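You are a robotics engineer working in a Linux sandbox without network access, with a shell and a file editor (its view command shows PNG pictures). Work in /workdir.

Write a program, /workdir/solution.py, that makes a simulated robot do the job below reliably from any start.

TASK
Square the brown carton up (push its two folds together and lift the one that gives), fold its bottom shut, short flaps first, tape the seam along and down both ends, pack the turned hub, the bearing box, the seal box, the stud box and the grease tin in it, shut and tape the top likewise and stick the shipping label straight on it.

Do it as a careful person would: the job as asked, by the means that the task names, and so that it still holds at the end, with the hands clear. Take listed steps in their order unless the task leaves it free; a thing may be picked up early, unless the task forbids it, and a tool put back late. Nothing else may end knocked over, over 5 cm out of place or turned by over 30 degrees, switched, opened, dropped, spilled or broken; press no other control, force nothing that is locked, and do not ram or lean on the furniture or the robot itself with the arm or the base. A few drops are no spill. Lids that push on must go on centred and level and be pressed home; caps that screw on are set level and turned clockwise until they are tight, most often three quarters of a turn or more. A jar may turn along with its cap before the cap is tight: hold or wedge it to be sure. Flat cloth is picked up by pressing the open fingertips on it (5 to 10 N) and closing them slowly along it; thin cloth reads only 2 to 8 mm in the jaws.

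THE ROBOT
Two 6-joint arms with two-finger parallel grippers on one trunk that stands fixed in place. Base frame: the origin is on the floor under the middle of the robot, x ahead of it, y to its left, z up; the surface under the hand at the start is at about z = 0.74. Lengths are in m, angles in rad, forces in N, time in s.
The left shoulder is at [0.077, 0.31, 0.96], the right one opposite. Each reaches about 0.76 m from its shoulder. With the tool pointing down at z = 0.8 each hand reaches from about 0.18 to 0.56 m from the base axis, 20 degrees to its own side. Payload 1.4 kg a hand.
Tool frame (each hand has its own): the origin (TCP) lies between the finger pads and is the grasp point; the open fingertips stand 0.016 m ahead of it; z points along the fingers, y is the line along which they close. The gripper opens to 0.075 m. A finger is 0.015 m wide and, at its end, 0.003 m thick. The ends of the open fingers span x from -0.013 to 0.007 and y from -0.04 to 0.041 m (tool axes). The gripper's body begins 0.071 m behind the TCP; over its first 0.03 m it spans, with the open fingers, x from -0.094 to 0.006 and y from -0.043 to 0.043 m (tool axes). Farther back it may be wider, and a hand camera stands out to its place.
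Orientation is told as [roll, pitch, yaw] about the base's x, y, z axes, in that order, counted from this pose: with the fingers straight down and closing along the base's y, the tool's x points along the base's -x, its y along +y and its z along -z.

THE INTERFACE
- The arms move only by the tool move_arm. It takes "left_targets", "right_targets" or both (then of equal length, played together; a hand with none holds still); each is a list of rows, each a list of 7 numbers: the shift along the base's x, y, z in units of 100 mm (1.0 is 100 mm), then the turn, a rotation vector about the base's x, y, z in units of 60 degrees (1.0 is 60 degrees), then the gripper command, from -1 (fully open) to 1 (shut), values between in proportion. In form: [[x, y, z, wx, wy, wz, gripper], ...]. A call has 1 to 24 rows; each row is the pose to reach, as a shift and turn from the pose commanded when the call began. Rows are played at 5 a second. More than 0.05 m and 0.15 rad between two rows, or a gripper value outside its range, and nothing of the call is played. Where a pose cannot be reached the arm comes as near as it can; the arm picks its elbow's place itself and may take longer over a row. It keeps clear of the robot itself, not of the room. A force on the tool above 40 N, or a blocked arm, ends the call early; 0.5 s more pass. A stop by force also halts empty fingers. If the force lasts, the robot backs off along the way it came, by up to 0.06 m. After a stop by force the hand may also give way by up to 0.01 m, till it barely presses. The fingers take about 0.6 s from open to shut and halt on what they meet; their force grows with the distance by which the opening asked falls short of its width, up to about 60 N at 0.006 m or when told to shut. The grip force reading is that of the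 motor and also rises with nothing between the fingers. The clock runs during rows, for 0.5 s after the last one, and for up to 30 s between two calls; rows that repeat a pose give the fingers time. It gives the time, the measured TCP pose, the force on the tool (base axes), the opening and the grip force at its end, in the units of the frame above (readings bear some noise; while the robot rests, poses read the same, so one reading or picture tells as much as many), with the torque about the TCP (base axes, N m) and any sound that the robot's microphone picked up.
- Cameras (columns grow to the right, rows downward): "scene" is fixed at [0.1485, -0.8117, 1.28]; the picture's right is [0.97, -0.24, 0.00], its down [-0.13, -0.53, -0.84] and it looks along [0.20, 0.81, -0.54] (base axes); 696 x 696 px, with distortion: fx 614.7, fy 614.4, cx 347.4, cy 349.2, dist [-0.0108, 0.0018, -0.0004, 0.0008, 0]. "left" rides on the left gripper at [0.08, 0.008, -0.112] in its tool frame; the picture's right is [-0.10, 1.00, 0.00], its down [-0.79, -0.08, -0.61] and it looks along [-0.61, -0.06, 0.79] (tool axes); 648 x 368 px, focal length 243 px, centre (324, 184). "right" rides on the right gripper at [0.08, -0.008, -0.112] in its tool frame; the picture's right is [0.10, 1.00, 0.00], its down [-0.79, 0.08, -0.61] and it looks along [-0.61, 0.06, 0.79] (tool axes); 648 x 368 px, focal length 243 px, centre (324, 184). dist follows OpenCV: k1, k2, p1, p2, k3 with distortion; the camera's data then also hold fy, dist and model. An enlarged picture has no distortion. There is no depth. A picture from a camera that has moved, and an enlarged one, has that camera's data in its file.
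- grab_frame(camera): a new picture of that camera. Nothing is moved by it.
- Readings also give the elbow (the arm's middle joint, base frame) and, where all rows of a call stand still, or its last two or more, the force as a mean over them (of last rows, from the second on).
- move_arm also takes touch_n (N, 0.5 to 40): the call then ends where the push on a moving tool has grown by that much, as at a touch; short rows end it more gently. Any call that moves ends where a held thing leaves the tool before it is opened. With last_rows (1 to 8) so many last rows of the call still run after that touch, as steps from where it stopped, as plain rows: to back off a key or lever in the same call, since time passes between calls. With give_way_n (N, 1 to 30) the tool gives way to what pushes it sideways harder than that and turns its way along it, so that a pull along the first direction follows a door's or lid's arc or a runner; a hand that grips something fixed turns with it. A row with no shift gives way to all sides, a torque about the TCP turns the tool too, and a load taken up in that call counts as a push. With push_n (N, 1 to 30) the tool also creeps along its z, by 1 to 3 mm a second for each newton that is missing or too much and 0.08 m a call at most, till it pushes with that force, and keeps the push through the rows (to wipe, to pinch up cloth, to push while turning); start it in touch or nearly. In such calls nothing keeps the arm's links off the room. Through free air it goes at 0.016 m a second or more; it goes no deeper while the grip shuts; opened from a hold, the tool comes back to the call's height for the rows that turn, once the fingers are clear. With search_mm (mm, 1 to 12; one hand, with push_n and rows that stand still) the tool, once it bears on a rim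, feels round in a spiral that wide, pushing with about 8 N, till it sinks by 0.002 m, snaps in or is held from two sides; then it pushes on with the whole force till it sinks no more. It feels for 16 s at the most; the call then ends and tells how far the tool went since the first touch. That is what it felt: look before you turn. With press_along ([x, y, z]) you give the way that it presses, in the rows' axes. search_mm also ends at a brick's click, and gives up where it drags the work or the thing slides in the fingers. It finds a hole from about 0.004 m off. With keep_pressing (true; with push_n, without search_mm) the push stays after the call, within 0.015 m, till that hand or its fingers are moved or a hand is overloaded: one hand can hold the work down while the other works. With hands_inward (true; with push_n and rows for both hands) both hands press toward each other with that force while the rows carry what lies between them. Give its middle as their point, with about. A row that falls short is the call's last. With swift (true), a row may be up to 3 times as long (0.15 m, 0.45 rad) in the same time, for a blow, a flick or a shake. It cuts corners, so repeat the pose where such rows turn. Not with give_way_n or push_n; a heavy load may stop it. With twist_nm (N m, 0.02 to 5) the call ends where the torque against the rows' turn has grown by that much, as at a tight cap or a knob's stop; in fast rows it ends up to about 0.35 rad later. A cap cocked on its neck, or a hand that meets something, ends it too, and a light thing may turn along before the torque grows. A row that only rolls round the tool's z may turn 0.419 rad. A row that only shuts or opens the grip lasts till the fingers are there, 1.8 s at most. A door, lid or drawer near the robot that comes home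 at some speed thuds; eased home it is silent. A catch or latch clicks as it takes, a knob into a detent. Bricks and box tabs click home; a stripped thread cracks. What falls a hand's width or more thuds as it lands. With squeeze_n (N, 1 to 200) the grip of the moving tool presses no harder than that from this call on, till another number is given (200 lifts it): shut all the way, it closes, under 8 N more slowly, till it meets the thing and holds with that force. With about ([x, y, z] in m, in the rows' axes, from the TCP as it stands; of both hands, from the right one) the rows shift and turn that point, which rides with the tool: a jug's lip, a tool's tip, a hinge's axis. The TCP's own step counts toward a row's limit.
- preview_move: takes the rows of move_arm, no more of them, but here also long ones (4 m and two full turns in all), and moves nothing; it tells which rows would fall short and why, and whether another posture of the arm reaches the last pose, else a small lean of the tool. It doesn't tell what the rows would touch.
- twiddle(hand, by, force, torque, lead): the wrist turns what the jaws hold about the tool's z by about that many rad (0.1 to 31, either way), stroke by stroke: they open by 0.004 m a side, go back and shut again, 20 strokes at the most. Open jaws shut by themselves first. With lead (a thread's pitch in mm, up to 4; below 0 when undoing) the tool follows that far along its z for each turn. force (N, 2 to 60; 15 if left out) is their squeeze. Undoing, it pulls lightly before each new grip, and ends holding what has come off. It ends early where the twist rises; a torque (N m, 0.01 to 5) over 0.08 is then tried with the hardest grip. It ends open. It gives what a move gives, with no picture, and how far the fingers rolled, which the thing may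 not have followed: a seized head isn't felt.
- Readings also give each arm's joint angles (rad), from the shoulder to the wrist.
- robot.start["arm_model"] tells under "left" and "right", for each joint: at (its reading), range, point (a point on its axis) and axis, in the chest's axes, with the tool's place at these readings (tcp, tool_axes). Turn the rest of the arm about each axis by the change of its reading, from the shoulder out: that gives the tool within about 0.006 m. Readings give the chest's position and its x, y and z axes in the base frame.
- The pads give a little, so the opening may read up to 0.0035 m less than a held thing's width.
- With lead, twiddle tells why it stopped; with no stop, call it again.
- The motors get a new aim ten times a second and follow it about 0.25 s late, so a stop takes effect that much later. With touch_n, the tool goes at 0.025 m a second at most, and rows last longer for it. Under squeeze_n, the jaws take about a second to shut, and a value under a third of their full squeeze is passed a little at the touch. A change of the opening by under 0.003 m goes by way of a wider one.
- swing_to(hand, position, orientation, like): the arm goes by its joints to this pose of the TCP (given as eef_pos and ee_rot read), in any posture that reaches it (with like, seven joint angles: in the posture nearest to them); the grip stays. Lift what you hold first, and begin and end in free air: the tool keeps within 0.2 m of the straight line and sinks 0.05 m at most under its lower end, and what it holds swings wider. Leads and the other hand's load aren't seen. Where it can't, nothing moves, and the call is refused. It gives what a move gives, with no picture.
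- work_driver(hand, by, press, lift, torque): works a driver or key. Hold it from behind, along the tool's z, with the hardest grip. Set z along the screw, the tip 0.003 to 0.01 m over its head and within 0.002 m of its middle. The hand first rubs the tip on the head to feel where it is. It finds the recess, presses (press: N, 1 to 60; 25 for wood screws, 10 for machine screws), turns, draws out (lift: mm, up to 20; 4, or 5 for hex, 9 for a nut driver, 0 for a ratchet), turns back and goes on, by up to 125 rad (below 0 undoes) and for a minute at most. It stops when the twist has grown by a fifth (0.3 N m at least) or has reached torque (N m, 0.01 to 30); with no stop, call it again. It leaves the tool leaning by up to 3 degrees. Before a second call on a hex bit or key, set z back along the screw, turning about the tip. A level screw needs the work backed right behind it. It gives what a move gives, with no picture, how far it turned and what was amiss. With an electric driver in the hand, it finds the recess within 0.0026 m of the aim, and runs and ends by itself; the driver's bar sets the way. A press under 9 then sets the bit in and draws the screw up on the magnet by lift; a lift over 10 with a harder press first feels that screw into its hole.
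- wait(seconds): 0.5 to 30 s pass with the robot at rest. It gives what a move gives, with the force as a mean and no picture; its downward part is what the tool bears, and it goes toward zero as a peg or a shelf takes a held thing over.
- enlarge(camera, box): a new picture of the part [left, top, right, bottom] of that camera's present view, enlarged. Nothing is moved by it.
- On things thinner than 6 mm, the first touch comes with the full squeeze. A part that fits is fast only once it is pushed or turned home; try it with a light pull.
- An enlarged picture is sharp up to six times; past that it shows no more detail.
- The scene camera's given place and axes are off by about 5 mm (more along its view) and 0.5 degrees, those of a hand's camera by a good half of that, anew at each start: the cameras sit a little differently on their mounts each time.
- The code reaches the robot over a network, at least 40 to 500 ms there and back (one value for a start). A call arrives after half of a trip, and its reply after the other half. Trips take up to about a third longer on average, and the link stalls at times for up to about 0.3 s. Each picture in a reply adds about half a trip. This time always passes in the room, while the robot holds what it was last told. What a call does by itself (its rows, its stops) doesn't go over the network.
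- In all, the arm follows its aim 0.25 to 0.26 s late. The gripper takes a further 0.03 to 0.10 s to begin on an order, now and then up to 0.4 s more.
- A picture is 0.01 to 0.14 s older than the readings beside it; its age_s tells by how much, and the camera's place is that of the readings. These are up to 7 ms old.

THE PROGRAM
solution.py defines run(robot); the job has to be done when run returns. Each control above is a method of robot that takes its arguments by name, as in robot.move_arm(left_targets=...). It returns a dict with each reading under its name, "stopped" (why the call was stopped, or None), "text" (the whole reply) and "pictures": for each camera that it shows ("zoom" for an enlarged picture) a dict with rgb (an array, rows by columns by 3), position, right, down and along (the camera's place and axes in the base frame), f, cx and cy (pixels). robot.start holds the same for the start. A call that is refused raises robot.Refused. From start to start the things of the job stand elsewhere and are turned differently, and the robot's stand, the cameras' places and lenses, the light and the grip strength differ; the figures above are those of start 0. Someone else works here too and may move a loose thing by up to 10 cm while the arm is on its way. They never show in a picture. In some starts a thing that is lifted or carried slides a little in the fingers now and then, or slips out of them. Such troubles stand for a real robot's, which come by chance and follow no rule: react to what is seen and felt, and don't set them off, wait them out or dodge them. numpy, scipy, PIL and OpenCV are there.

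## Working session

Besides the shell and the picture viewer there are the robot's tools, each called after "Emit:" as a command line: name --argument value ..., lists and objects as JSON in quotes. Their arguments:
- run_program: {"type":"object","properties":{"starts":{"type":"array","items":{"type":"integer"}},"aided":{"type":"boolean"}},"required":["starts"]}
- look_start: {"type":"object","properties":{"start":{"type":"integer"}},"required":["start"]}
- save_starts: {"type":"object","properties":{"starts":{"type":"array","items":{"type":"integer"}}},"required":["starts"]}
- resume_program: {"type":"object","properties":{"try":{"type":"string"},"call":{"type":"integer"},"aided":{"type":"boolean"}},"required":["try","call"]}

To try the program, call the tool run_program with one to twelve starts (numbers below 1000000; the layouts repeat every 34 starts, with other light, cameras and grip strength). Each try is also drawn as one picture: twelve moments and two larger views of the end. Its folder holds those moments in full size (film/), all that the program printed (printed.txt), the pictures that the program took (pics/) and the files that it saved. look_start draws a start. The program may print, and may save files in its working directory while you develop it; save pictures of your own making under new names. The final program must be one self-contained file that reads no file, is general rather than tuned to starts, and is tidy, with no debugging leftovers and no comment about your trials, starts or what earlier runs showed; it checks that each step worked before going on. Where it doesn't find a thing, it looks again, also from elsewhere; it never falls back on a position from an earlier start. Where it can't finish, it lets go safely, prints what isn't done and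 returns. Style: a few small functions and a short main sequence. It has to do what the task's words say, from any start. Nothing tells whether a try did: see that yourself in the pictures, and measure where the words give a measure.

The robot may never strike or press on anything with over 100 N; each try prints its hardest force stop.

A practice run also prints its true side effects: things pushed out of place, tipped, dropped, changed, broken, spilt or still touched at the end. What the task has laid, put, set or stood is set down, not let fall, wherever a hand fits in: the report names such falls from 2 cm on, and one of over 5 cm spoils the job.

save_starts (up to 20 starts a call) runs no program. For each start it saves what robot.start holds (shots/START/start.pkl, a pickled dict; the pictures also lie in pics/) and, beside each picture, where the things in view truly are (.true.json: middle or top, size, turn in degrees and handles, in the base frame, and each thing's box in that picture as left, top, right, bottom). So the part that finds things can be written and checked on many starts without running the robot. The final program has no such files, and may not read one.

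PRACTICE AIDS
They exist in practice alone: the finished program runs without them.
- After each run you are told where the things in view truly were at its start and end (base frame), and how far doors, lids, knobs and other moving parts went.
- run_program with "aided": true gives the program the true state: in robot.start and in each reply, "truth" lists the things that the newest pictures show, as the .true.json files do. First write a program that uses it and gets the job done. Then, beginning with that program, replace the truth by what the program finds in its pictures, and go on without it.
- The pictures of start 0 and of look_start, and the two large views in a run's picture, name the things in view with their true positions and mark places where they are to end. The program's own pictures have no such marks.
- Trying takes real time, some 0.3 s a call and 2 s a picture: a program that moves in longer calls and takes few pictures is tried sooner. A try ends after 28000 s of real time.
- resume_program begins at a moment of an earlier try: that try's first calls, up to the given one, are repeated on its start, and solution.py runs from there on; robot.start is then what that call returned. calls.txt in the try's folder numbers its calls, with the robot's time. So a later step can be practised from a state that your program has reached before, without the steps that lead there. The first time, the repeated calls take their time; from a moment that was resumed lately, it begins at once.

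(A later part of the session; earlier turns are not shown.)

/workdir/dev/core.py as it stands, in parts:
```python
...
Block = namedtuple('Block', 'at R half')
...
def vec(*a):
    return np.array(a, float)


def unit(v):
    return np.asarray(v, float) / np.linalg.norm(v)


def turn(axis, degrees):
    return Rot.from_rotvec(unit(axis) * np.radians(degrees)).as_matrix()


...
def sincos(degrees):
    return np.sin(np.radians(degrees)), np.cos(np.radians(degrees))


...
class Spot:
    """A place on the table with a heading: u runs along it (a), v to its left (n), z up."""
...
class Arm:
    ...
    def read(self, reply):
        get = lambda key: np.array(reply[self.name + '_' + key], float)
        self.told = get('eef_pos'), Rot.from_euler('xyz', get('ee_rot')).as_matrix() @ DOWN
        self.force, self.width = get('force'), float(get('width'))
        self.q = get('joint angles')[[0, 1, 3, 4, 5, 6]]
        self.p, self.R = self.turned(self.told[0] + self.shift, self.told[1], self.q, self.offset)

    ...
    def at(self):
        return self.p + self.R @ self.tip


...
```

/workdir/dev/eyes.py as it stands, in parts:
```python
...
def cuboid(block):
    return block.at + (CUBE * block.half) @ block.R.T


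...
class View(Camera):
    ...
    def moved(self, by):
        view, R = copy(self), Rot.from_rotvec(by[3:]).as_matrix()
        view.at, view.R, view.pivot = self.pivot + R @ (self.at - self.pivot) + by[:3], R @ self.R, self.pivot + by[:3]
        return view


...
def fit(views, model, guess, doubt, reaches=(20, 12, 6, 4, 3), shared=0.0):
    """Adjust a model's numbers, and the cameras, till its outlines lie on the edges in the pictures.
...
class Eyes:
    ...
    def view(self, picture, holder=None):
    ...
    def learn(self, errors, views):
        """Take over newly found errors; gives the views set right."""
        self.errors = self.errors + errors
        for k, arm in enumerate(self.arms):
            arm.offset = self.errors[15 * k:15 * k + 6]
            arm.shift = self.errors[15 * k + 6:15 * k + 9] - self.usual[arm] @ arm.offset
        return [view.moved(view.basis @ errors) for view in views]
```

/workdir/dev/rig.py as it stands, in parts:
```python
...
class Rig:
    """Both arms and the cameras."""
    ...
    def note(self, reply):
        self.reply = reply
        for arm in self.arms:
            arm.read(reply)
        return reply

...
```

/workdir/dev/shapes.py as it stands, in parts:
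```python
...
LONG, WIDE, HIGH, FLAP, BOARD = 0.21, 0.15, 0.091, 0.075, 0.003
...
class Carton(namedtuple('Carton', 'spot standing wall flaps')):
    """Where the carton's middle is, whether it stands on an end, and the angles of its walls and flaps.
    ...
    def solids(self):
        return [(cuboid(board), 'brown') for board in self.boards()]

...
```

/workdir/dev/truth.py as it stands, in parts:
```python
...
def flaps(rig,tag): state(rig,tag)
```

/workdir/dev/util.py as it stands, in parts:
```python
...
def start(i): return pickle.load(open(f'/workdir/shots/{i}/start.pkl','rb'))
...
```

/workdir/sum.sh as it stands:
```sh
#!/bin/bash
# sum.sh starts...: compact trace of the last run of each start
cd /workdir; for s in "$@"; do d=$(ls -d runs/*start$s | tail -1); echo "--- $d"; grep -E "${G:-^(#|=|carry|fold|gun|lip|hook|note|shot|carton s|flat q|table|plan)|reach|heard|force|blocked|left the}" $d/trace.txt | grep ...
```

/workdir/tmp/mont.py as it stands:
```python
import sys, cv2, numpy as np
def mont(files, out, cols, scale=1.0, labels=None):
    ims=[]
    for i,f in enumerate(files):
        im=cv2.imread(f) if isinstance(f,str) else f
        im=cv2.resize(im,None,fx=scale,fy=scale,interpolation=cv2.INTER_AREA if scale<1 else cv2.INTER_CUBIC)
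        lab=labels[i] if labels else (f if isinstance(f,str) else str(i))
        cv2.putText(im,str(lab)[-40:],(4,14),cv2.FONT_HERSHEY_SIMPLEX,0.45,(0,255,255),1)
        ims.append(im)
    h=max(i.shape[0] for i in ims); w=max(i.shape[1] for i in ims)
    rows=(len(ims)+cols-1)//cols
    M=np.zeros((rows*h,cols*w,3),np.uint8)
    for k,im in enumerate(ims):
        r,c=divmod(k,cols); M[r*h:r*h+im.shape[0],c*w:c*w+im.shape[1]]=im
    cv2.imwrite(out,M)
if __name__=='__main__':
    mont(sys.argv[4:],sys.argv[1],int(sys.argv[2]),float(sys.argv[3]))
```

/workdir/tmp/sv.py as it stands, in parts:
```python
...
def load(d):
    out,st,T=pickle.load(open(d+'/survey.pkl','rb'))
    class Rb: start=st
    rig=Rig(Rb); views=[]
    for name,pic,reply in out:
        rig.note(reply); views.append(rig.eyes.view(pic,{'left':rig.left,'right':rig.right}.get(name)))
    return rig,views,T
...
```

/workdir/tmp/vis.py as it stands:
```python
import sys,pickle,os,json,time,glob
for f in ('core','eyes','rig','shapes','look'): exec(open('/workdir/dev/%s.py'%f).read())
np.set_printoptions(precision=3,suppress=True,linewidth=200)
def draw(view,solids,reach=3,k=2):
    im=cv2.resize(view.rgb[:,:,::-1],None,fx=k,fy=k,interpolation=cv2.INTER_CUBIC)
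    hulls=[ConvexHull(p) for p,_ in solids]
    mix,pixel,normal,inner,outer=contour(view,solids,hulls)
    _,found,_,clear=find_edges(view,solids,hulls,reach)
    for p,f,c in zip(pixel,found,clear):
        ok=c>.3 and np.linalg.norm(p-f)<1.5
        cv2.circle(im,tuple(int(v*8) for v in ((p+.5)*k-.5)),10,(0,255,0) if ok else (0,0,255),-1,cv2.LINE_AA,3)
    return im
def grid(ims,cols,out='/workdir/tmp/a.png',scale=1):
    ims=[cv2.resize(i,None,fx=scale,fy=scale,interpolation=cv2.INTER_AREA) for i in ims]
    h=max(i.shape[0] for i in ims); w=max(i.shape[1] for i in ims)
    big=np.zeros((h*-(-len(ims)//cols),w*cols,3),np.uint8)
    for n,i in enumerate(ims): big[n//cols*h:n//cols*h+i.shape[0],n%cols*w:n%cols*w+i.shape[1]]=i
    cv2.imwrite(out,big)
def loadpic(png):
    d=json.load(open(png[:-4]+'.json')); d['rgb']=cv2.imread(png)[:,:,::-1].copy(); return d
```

```bash
cd /workdir; V='^# (stud|seal|bear|grea|turn|ship)|^shot' P=0 ./sum.sh 59 41
```

```text
--- runs/050_start59
flat q 0.98
## 021 0.458,-0.224,-90 w2 [0 0 0 0] err 1,0,0 
# red tape 0.492,-0.558,-8 
table [ 0.27 -0.95] [0.762 0.45 ]
===== ready t=34.40 cpu 7 17:32:31
gun rest [ 0.37 -0.7   0.74] 20.0 0.12
# red tape 0.493,-0.560,-9 err 2,-4,-1
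gun in hand q0.54 [-4.059  1.393  0.882] [-0.356  0.507  0.292] err [-4. -4.  0.]
# red tape 0.386,-0.696,21 err 10,-1,1
plan [ 0.43 -0.17  0.74] -90.0 0.07
===== square t=61.30 cpu 8 17:32:54
## 056 0.458,-0.225,-90 w2 [ 0  0 -1 -1] err 2,-1,0 
## 067 0.437,-0.242,-90 w2 [ 0  0  0 -1] err 2,0,-0 
hook 38.0 pin 28.0 -15.0 0.08
## 073 0.438,-0.243,-90 w2 [ 0  0  1 -1] err 3,0,-0 
lip height -1.2186808892985512 ((0.7453397219639947), (0.742321468982611))
## 088 0.447,-0.245,-93 w2 [ 0  0  1 -1]  
## 099 0.448,-0.244,-92 w11 [-1  0  0 -1] err 3,1,-0 lw=10
hook 33.0 pin 38.0 -17.0 0.08
## 104 0.448,-0.243,-92 w11 [ 0  0 -1 -1] err 2,1,-0 lw=10
lip height -1.8624263094951798 ((0.7453397219639947), (0.742321468982611))
## 115 0.457,-0.248,-94 w9 [-1 -1 -1 -1] err 2,0,-1 lw=9
carton sought q 0.55
## 126 0.464,-0.184,-94 w82 [-3 -2 -1 -1] err 2,4,-1 lw=76
===== stand t=165.80 cpu 14 17:34:27
carry [(0, 55, 70), (75.53413429632492, 60, 0)] 0.15
## 134 0.459,-0.182,-94 w83 [ 0 -2 -2 -1] err 2,-1,-1 lw=76
carton sought q 0.62
## 146 0.407,-0.175,-87 w93 [ 6  9 -5 -1] err 5,0,1 lw=94
===== short t=197.30 cpu 17 17:34:53
fold [((0, 55, 0), 0.06), ((-10, 45, 0), 0.06)]
## 152 0.407,-0.174,-88 w92 [ -1   5 -10  -4] err 2,-1,-0 lw=94
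## 166 0.410,-0.173,-89 w89 [ -1  89 -12  87] err 1,1,0 lbf=91 lw=91 rbf=90
===== toS2 t=225.50 cpu 19 17:35:16
carry [(0, 65, 0), (80.57152263451772, 60, -45)] 0.14
## 173 0.411,-0.171,-89 w89 [ 2 89  0 86] err -1,2,-0 lbf=91 lw=91 rbf=90
carton sought q 0.51
## 183 0.404,-0.200,-50 w87 [ 1 57 11 67] err -3,3,-1 lbf=91 lw=88 rbf=90
===== long t=248.20 cpu 22 17:35:37
fold [((45, 55, -20), 0.06), ((45, 55, -20), 0.06)]
carton sought q 0.58
## 190 0.403,-0.204,-48 w86 [  0  88 -11  88] err 1,-1,1 lbf=91 lw=88 rbf=90
note 18 6 r0.063
note 39 6 r0.059
note 58 6 r0.060
note 84 7 r0.062
note 28 6 r0.065
note 50 6 r0.069
note 70 6 r0.070
note 89 7 r0.070
## 210 0.394,-0.208,-49 w86 [49 88 50 88] err -3,2,-2 bbf=53 fbf=52 lbf=91 lw=87 rbf=90
===== take t=291.70 cpu 25 17:36:12
# red tape 0.370,-0.704,19 err -6,-9,-1
# red tape 0.372,-0.703,19 err -4,-8,-1
gun in hand q0.68 [ 1.422 -0.019  2.157] [-0.089 -4.115  0.265] err [-1. -5.  7.]
===== hold t=325.90 cpu 26 17:36:38
carton sought q 0.59
## 242 0.396,-0.206,-48 w85 [49 74 50 89] err -3,4,-1 bbf=53 fbf=52 lbf=91 lw=87 rbf=90
carton sought q 0.61
## 250 0.395,-0.206,-48 w86 [89 90 89 90] err -2,-1,-0 bbf=90 fbf=90 lbf=91 lw=87 rbf=90
===== tape t=353.70 cpu 29 17:37:10
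gun in hand q0.56 [-1.426 -1.545  6.059] [0.293 4.31  0.551] err [-1. -2.  1.]
R t359 at 475,-295,862 e 2,-1,-1 d 0,0,-1 F 4,-3,-4 w21.8 c35/9  heard:rip
R t361 at 476,-294,902 e 3,-1,-3 d 0,0,-1 F 3,-2,-5 w21.8 c38/8  heard:rip
R t364 at 465,-294,916 e 23,-36,-6 d -5,-3,-4 F 2,-3,-2 w21.8 c23/5  heard:rip
R t367 at 401,-207,920 e 6,-1,-2 d -1,0,0 F 2,-1,2 w21.8 c4/1  heard:rip, rip
R t375 at 370,-179,920 e 1,-3,-2 d 0,0,0 F 2,-1,2 w21.8 c8/2  heard:rip, rip
R t378 at 349,-156,918 e 0,-2,-4 d 0,0,0 F 1,0,-1 w21.8 c6/1  heard:rip, rip
R t389 at 320,-127,911 e 3,-8,9 d -2,-1,-1 F -2,3,-4 w21.8 c18/8  heard:rip
carton sought q 0.50
## 287 0.409,-0.223,-44 w84 [82 84 82 90] err 2,0,0 bbf=90 fbf=90 lbf=90 lw=87 rbf=90
===== lay t=405.60 cpu 33 17:38:17
R t416 at 532,-285,1000 e -8,19,-2 d -3,0,4 F 2,0,-3 w21.8 c18/3  heard:snap
# red tape 0.371,-0.701,19 err -4,-8,-0
===== end t=433.60 cpu 33 17:38:41
--- runs/050_start41
flat q 0.97
## 021 0.450,-0.203,-91 w2 [0 0 0 0] err 3,1,-1 
# red tape 0.481,-0.520,10 
table [ 0.27 -0.95] [0.702 0.45 ]
===== ready t=37.60 cpu 7 17:32:33
gun rest [ 0.37 -0.7   0.74] 20.0 0.12
# red tape 0.482,-0.519,10 err -2,-3,0
gun in hand q0.61 [ 0.195  2.089 -2.695] [1.421 1.316 0.325] err [-0. -2. -2.]
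# red tape 0.370,-0.703,20 
plan [ 0.43 -0.17  0.74] -90.0 0.07
===== square t=95.60 cpu 9 17:33:16
## 077 0.450,-0.204,-90 w2 [ 0  0  0 -1] err 4,1,-0 
## 089 0.436,-0.240,-89 w2 [0 0 1 0] err 4,1,-0 
hook 38.0 pin 28.0 -14.0 0.08
## 095 0.435,-0.241,-89 w2 [ 1  1  1 -1] err 5,0,-0 
lip height -0.9772204685164487 ((0.7439814314141614), (0.7405192540177274))
## 109 0.445,-0.242,-93 w2 [ 0  0  1 -1]  
## 119 0.444,-0.241,-92 w11 [ 0  0  1 -1] err 5,1,-0 lw=11
hook 38.0 pin 34.0 -17.0 0.08
## 125 0.445,-0.241,-92 w11 [ 0  0  0 -1] err 4,1,-0 lw=11
lip height -1.4016309222333323 ((0.7439814314141614), (0.7405192540177274))
## 135 0.454,-0.243,-94 w9 [-1 -1  0 -1] err 3,2,-0 lw=10
carton sought q 0.57
## 146 0.460,-0.171,-94 w90 [-1  0 -4 -1] err 5,1,-1 lw=91
===== stand t=208.80 cpu 15 17:34:50
carry [(0, 55, 60), (75.5367052390645, 60, 0)] 0.15
## 155 0.459,-0.172,-94 w89 [ 0 -3 -5 -2] err 5,0,-1 lw=91
## 166 0.410,-0.176,-89 w95 [-1  3 -6  0] err 7,1,-0 lw=96
===== short t=239.60 cpu 17 17:35:13
fold [((0, 55, -20), 0.06), ((-10, 45, 0), 0.06)]
## 173 0.410,-0.177,-90 w95 [-3  4 -7 -2] err 6,1,-1 lw=96
## 186 0.411,-0.180,-90 w88 [ 0 90 -9 87] err 4,1,-0 lbf=87 lw=90 rbf=90
===== toS2 t=272.10 cpu 18 17:35:40
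carry [(0, 65, 0), (79.9838604857556, 60, -45)] 0.15
## 193 0.412,-0.178,-90 w88 [ 2 89 -3 86] err 1,2,-0 lbf=87 lw=90 rbf=90
carton sought q 0.64
## 205 0.405,-0.203,-49 w86 [ 2 58  4 65] err -1,1,-1 lbf=87 lw=88 rbf=90
===== long t=298.30 cpu 21 17:36:01
fold [((45, 55, 0), 0.06), ((45, 45, 0), 0.06)]
## 212 0.404,-0.207,-47 w86 [ 1 58 -4 65] err 4,-2,1 lbf=87 lw=88 rbf=90
note 23 6 r0.069
note 42 6 r0.065
note 69 6 r0.065
note 85 7 r0.064
note 30 6 r0.070
note 51 6 r0.073
note 71 6 r0.074
note 87 7 r0.070
## 233 0.395,-0.209,-48 w87 [46 73 51 68] err 1,-2,-0 bbf=53 fbf=50 lbf=88 lw=89 rbf=90
===== take t=345.10 cpu 22 17:36:39
# red tape 0.370,-0.704,19 err -2,-4,-0
gun in hand q0.55 [ 3.113 -1.812 -0.171] [ 0.082 -3.267  1.501] err [ 2. -4.  4.]
===== hold t=380.60 cpu 23 17:37:03
carton sought q 0.72
## 264 0.397,-0.206,-49 w87 [48 87 50 89] err -1,1,-1 bbf=53 fbf=50 lbf=88 lw=89 rbf=90
## 274 0.398,-0.205,-48 w87 [90 87 90 89] err 1,-2,-0 bbf=90 fbf=90 lbf=90 lw=88 rbf=90
===== tape t=413.20 cpu 26 17:37:36
gun in hand q0.54 [-1.621 -0.798  6.16 ] [-0.372  2.613  0.379] err [-2. -4. -1.]
R t421 at 477,-294,866 e 1,-2,3 d 0,0,0 F 5,-5,-2 w21.5 c38/8  heard:rip
R t423 at 470,-278,918 e -6,14,13 d 2,0,1 F 1,-2,0 w21.5 c29/5  heard:rip, rip
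R t426 at 441,-264,918 e -4,-7,-4 d -1,1,-1 F 0,-1,0 w21.5 c11/3  heard:rip
R t429 at 398,-208,919 e 0,-3,-3 d -1,1,0 F 1,0,0 w21.5 c9/2  heard:rip
L t435 at 467,-103,959 e -1,-1,-1 d 0,0,1 F -3,1,-1 w0.3 c6/2  heard:snap, rip
R t438 at 371,-177,919 e -1,-2,-3 d -1,1,0 F 1,0,1 w21.5 c7/1  heard:rip, rip
L t443 at 440,-166,934 e 0,1,-1 d 0,0,0 F -2,2,0 w0.3 c9/2  heard:rip
R t453 at 325,-143,920 e 5,-26,18 d -4,-3,-3 F 0,0,-4 w21.5 c12/3  heard:rip
R t455 at 341,-159,917 e 21,-42,57 d -11,-7,-4 F 0,1,4 w21.5 c7/4  heard:rip
R t462 at 297,-63,913 e 16,12,3 d 0,-1,0 F 1,0,-5 w21.5 c34/5  heard:snap
## 312 0.399,-0.204,-47 w86 [85 84 81 89] err 1,1,1 bbf=90 fbf=90 lbf=90 lw=88 rbf=90
===== lay t=469.60 cpu 27 17:38:44
# red tape 0.371,-0.700,19 err -1,-4,0
===== end t=497.90 cpu 28 17:39:10
```

```bash
cd /workdir && grep -h "^shot" runs/050_start59/trace.txt runs/050_start41/trace.txt | cut -c1-22 | tr '\n' ';'; a=runs/050_start59/pics; b=runs/050_start41/pics; ls $a | grep png | tail -22 | tr '\n' ' ';  python3 tmp/mont.py tmp/a.png 4 0.55 $(ls $a/*.png | tail -14 | head -12) $(ls $b/*.png | tail -10 | head -8)
```

```text
shot 093 gape lw=33;shot 119 max lw=135;shot 141 down lw=94;shot 162 max lbf=152 l;shot 178 down lbf=91 l;shot 205 folded bbf=90;shot 258 start wall bb;shot 260 corner bbf=90;shot 263 half bbf=90 f;shot 271 steady bbf=90;shot 274 over bbf=90 f;shot 277 finish bbf=90;shot 114 gape lw=32;shot 139 max lw=135;shot 162 down lbf=3 lw;shot 182 max lbf=146 l;shot 201 down lbf=87 l;shot 229 folded bbf=90;shot 283 start wall bb;shot 285 corner bbf=90;shot 288 half bbf=90 f;shot 296 steady bbf=90;shot 299 over bbf=90 f;shot 303 finish bbf=90;234_right.png 240_zoom.png 241_left.png 242_right.png 248_zoom.png 249_left.png 250_right.png 253_zoom.png 254_left.png 255_right.png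 258_zoom.png 260_zoom.png 263_zoom.png 264_left.png 271_zoom.png 274_zoom.png 277_zoom.png 285_zoom.png 286_left.png 287_right.png 301_zoom.png 302_right.png 
```

View /workdir/tmp/a.png

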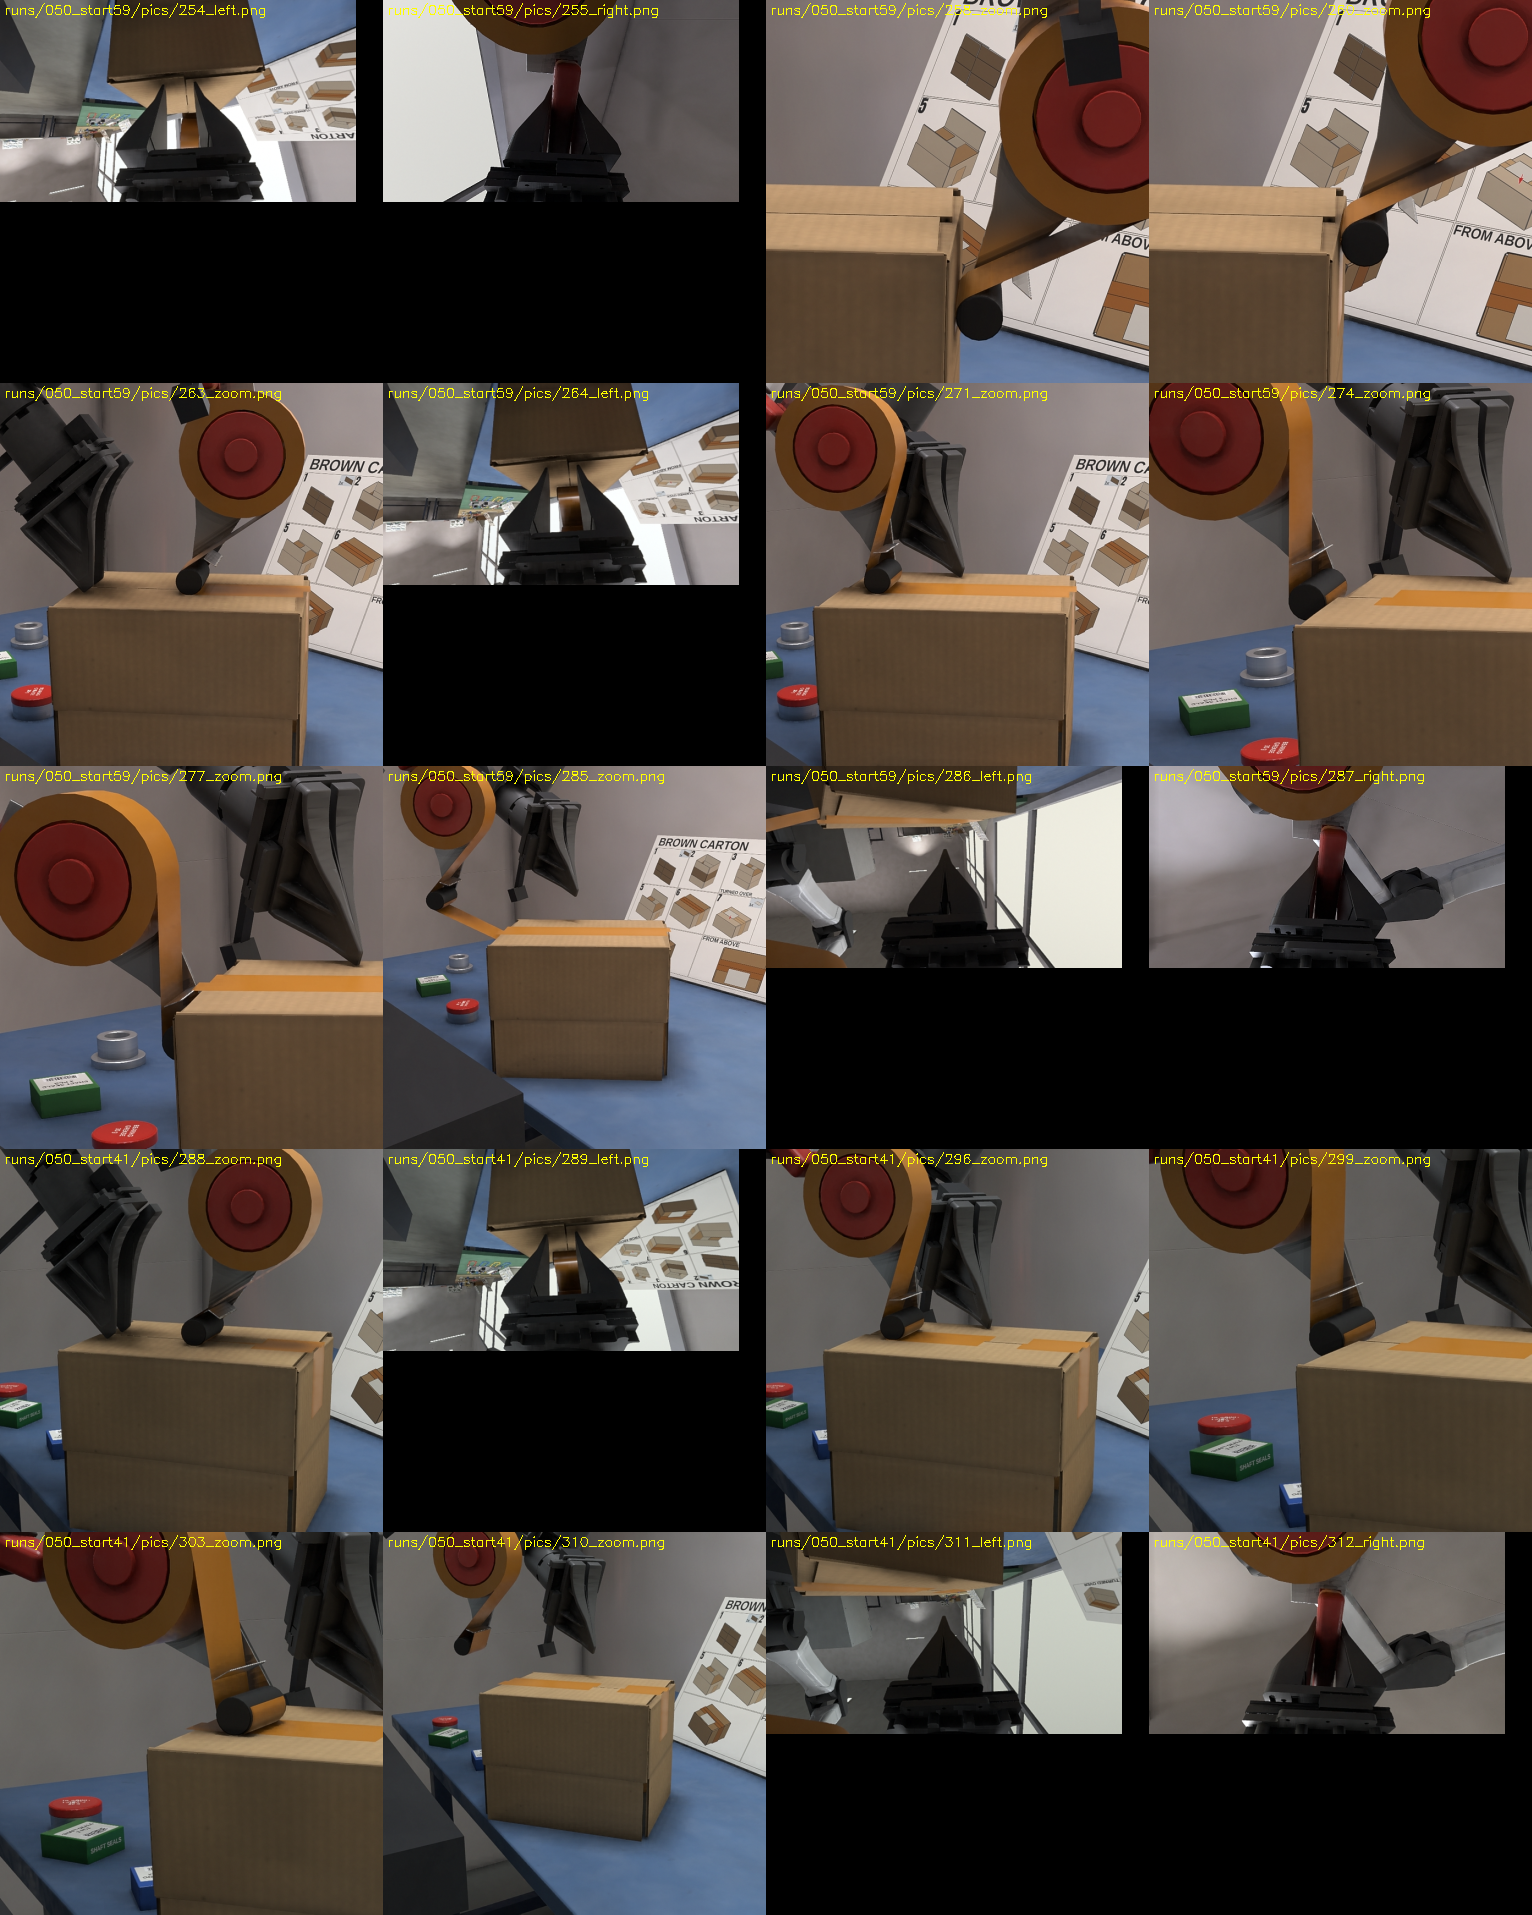

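```bash
cd /workdir
cat > tmp/rv.py <<'E'
exec(open('/workdir/tmp/vis.py').read())
log=lambda *a:print(*a)
def records(d):
    out=[]; f=open(d+'/views.pkl','rb')
    while True:
        try: out.append(pickle.load(f))
        except EOFError: return out
def rebuild(d,nums):
    class Rb: start=pickle.load(open(d+'/start.pkl','rb'))
    rig=Rig(Rb); views=[]
    for name,pic,holder,reply,errors,held,c,T in records(d):
        if int(name.split('_')[0]) not in nums: continue
        rig.eyes.errors=0*errors; rig.eyes.learn(errors,[]); rig.note(reply)
        for a,h in zip(rig.arms,held): a.held=h
        pic=dict(pic,rgb=cv2.imread('%s/pics/%s.png'%(d,name))[:,:,::-1].copy())
        views.append(rig.eyes.view(pic,{'left':rig.left,'right':rig.right}.get(holder)))
        carton=c and Carton(Spot(c[0],c[1]),*c[2:])
    return rig,views,carton,T
E
python3 - <<'E'
exec(open('/workdir/tmp/rv.py').read())
ims=[]
for nums,fl in (((181,182,183),(0,90,0,90)),((208,209,210),(52,90,52,90))):
    rig,views,c,T=rebuild('runs/050_start59',nums)
    c=c._replace(flaps=np.r_[fl,0,0,0,0.],spot=Spot((.404,-.2),-49))
    made = lambda x: c._replace(spot=Spot(x, x[2]), wall=x[3])
    f=fit(views,lambda x:made(x).solids(),vec(*c.spot.at[:2],c.spot.heading,c.wall),vec(.02,.02,10,10),(24,16,10,6,4,3)); print(f.numbers,f.quality)
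    ims+=[draw(v.moved(m),made(f.numbers).solids(),3,1) for v,m in zip(views,f.moves)]
grid(ims,3,scale=.8)
E
```

```text
[  0.404  -0.201 -49.727  86.383] 0.4347314
[  0.393  -0.21  -47.704  85.723] 0.6215302
```

View /workdir/tmp/a.png

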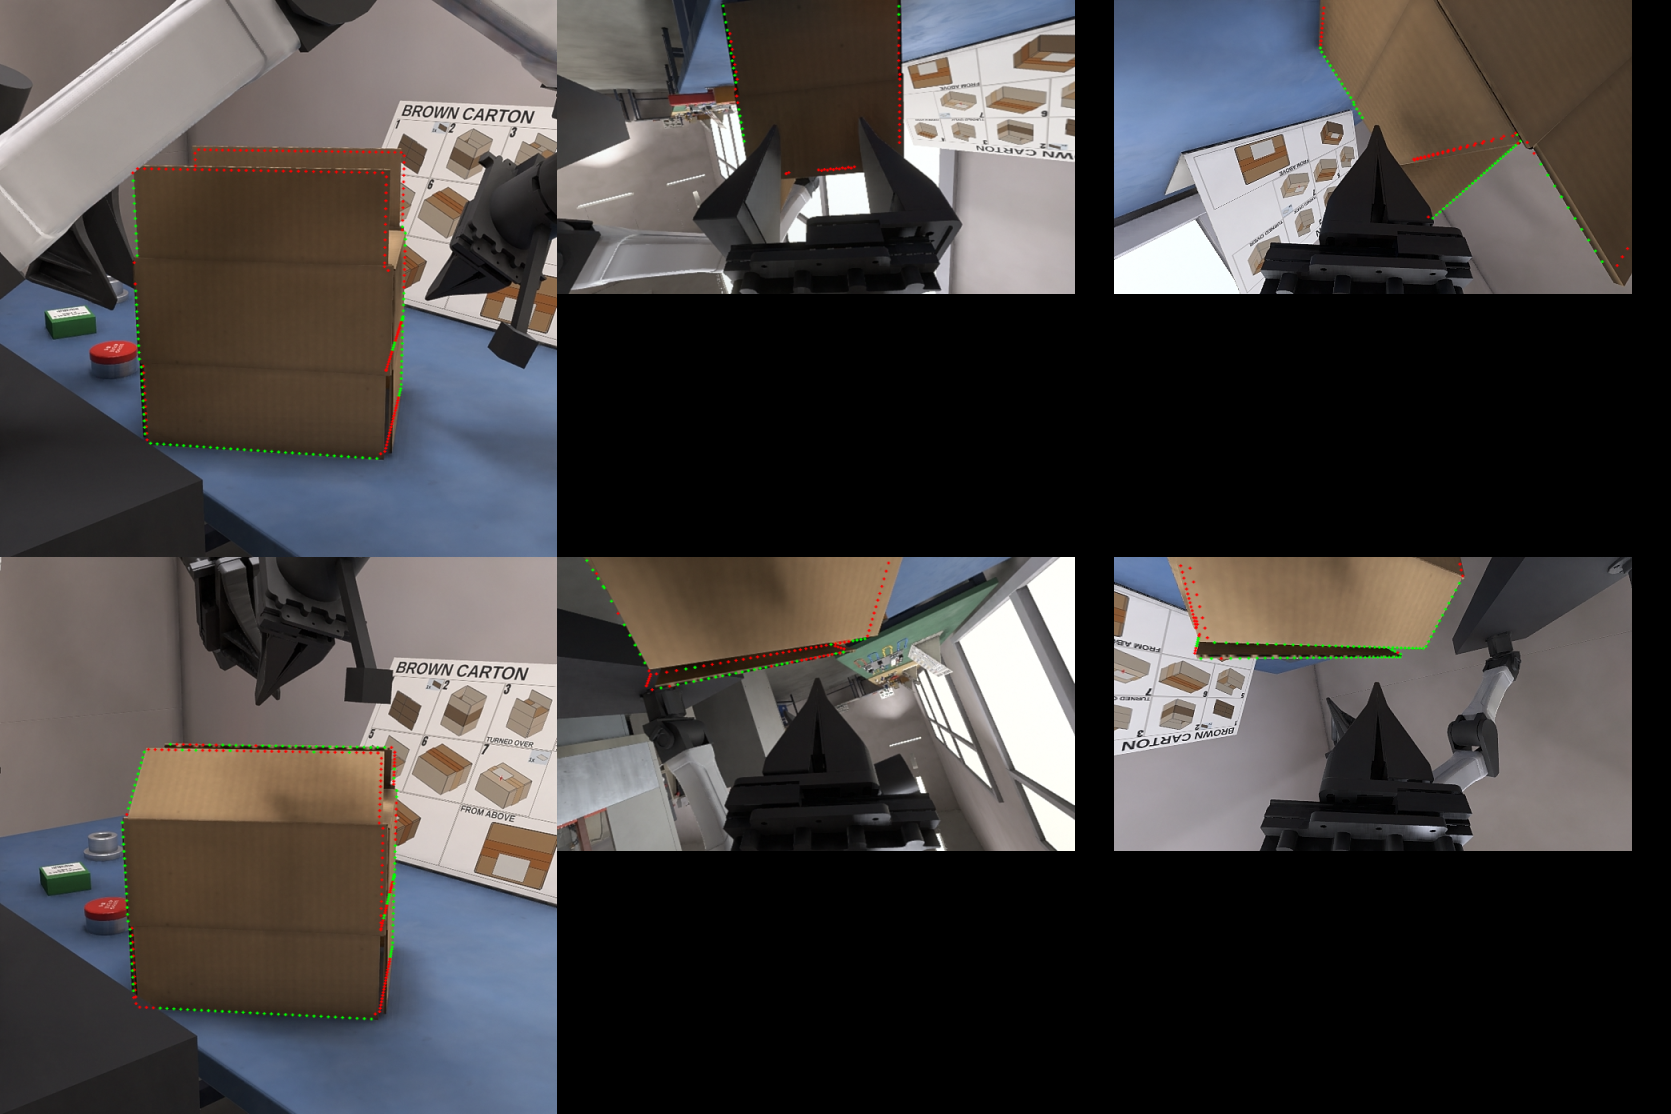

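```bash
cd /workdir && python3 - <<'E'
exec(open('/workdir/tmp/rv.py').read())
def boards(self,D):
    L_,W_,H_,F_,ins,ins2,drop,F2=D
    sine, cosine = sincos(self.wall)
    long, short = L_ * X, W_ * (cosine * X + sine * Z)
    corners = (0 * X, long, long + short, short) + 0.007 * max(cosine, 0) ** 2 * np.outer((0, 0, 1, 1), Z)
    boards = []
    for k, side in enumerate((long, short, -long, -short)):
        along, length, half = unit(side), np.linalg.norm(side), H_ / 2 - drop * (k % 2)
        inward = np.cross(along, Y)
        middle = corners[k] + (side - long - short + BOARD * inward) / 2
        boards.append(Block(middle, np.c_[along, Y, inward], vec(length / 2, half, BOARD / 2)))
        F=F2 if k%2 else F_
        for end, angle in ((-Y, self.flaps[k]), (Y, self.flaps[k + 4])):
            out = sincos(angle)[1] * end + sincos(angle)[0] * inward
            boards.append(Block(middle + half * end + out * F / 2, np.c_[along, out, np.cross(along, out)], vec(length / 2 - (ins2 if k%2 else ins), F / 2, BOARD / 2)))
    R, at = self.spot.R @ turn(X, -90 * self.standing), self.spot(0, 0, H_/2+F_ if self.standing else W_/2*sine)
    return [(cuboid(Block(at + R @ b.at, R @ b.R, b.half)),'brown') for b in boards]
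D0=vec(.21,.15,.091,.075,.003,.003,.004,.075)
for d,nums,fl in (('59',(181,182,183),(0,90,0,90)),('59',(150,151,152),(0,0,0,0)),('59',(164,165,166),(0,90,0,90)),('59',(208,209,210),(52,90,52,90)),('59',(132,133,134),(0,0,0,0)),('41',(171,172,173),(0,0,0,0)),('41',(210,211,212),(0,87,0,90)),('41',(262,263,264),(50,87,53,90)),('41',(153,154,155),(0,0,0,0))):
    rig,views,c,T=rebuild('runs/050_start'+d,tuple(n+3 for n in nums) if 0 else nums)
    recs=[r for r in records('runs/050_start'+d) if int(r[0].split('_')[0])>nums[-1]]; c=recs[0][6]; c=Carton(Spot(c[0],c[1]),*c[2:])
    c=c._replace(flaps=np.r_[fl,0,0,0,0.])
    made = lambda x: boards(c._replace(spot=Spot(x, x[2]), wall=x[3]),x[4:])
    f=fit(views,made,vec(*c.spot.at[:2],c.spot.heading,c.wall,*D0),vec(.02,.02,10,10,*[.003]*8),(12,10,6,4,3,3,3)); print(len(views),f.numbers[3].round(),(f.numbers[4:]*1000).round(1),(f.spread[4:]*1000).round(1),round(f.quality,2))
E
```

```text
3 88.0 [214.4 152.4  92.6  75.9   4.6   2.1   1.4  76.2] [0.8 1.  2.1 1.1 0.7 0.5 1.3 1.7] 0.77
3 95.0 [215.6 154.6  92.   76.2   2.4   1.2   3.4  75.6] [1.2 1.  2.5 1.3 1.  0.4 2.2 2.2] 0.89
3 92.0 [218.7 156.4  91.6  76.3   5.6   6.6   3.3  75.2] [0.9 0.7 1.9 0.9 0.5 0.6 1.  0.5] 0.86
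3 87.0 [214.9 148.   93.8  74.7   4.4   3.2   3.2  75. ] [0.6 1.7 1.6 0.9 0.4 1.4 2.3 2.7] 0.78
3 76.0 [206.7 159.3  92.1  74.7   3.7   1.5   1.3  77.7] [1.4 0.5 2.5 1.4 1.  0.4 2.2 2.2] 0.87
3 97.0 [213.8 153.3  91.9  76.3   2.2   1.1   3.6  75.4] [1.5 1.  2.5 1.3 1.  0.4 2.2 2.2] 0.85
3 87.0 [212.4 153.4  92.1  75.5   3.7   3.7   2.5  76.5] [1.  1.5 2.  1.  0.4 0.9 1.9 1.9] 0.82
3 88.0 [212.8 154.1  95.4  73.3   4.3   2.4   2.7  76.5] [0.9 1.2 1.3 0.7 0.5 1.1 1.1 1. ] 0.86
2 91.0 [207.2 150.   91.6  75.    3.1   1.3   2.9  76.1] [2.6 1.9 2.8 3.  1.2 0.4 2.3 2.3] 0.65
```

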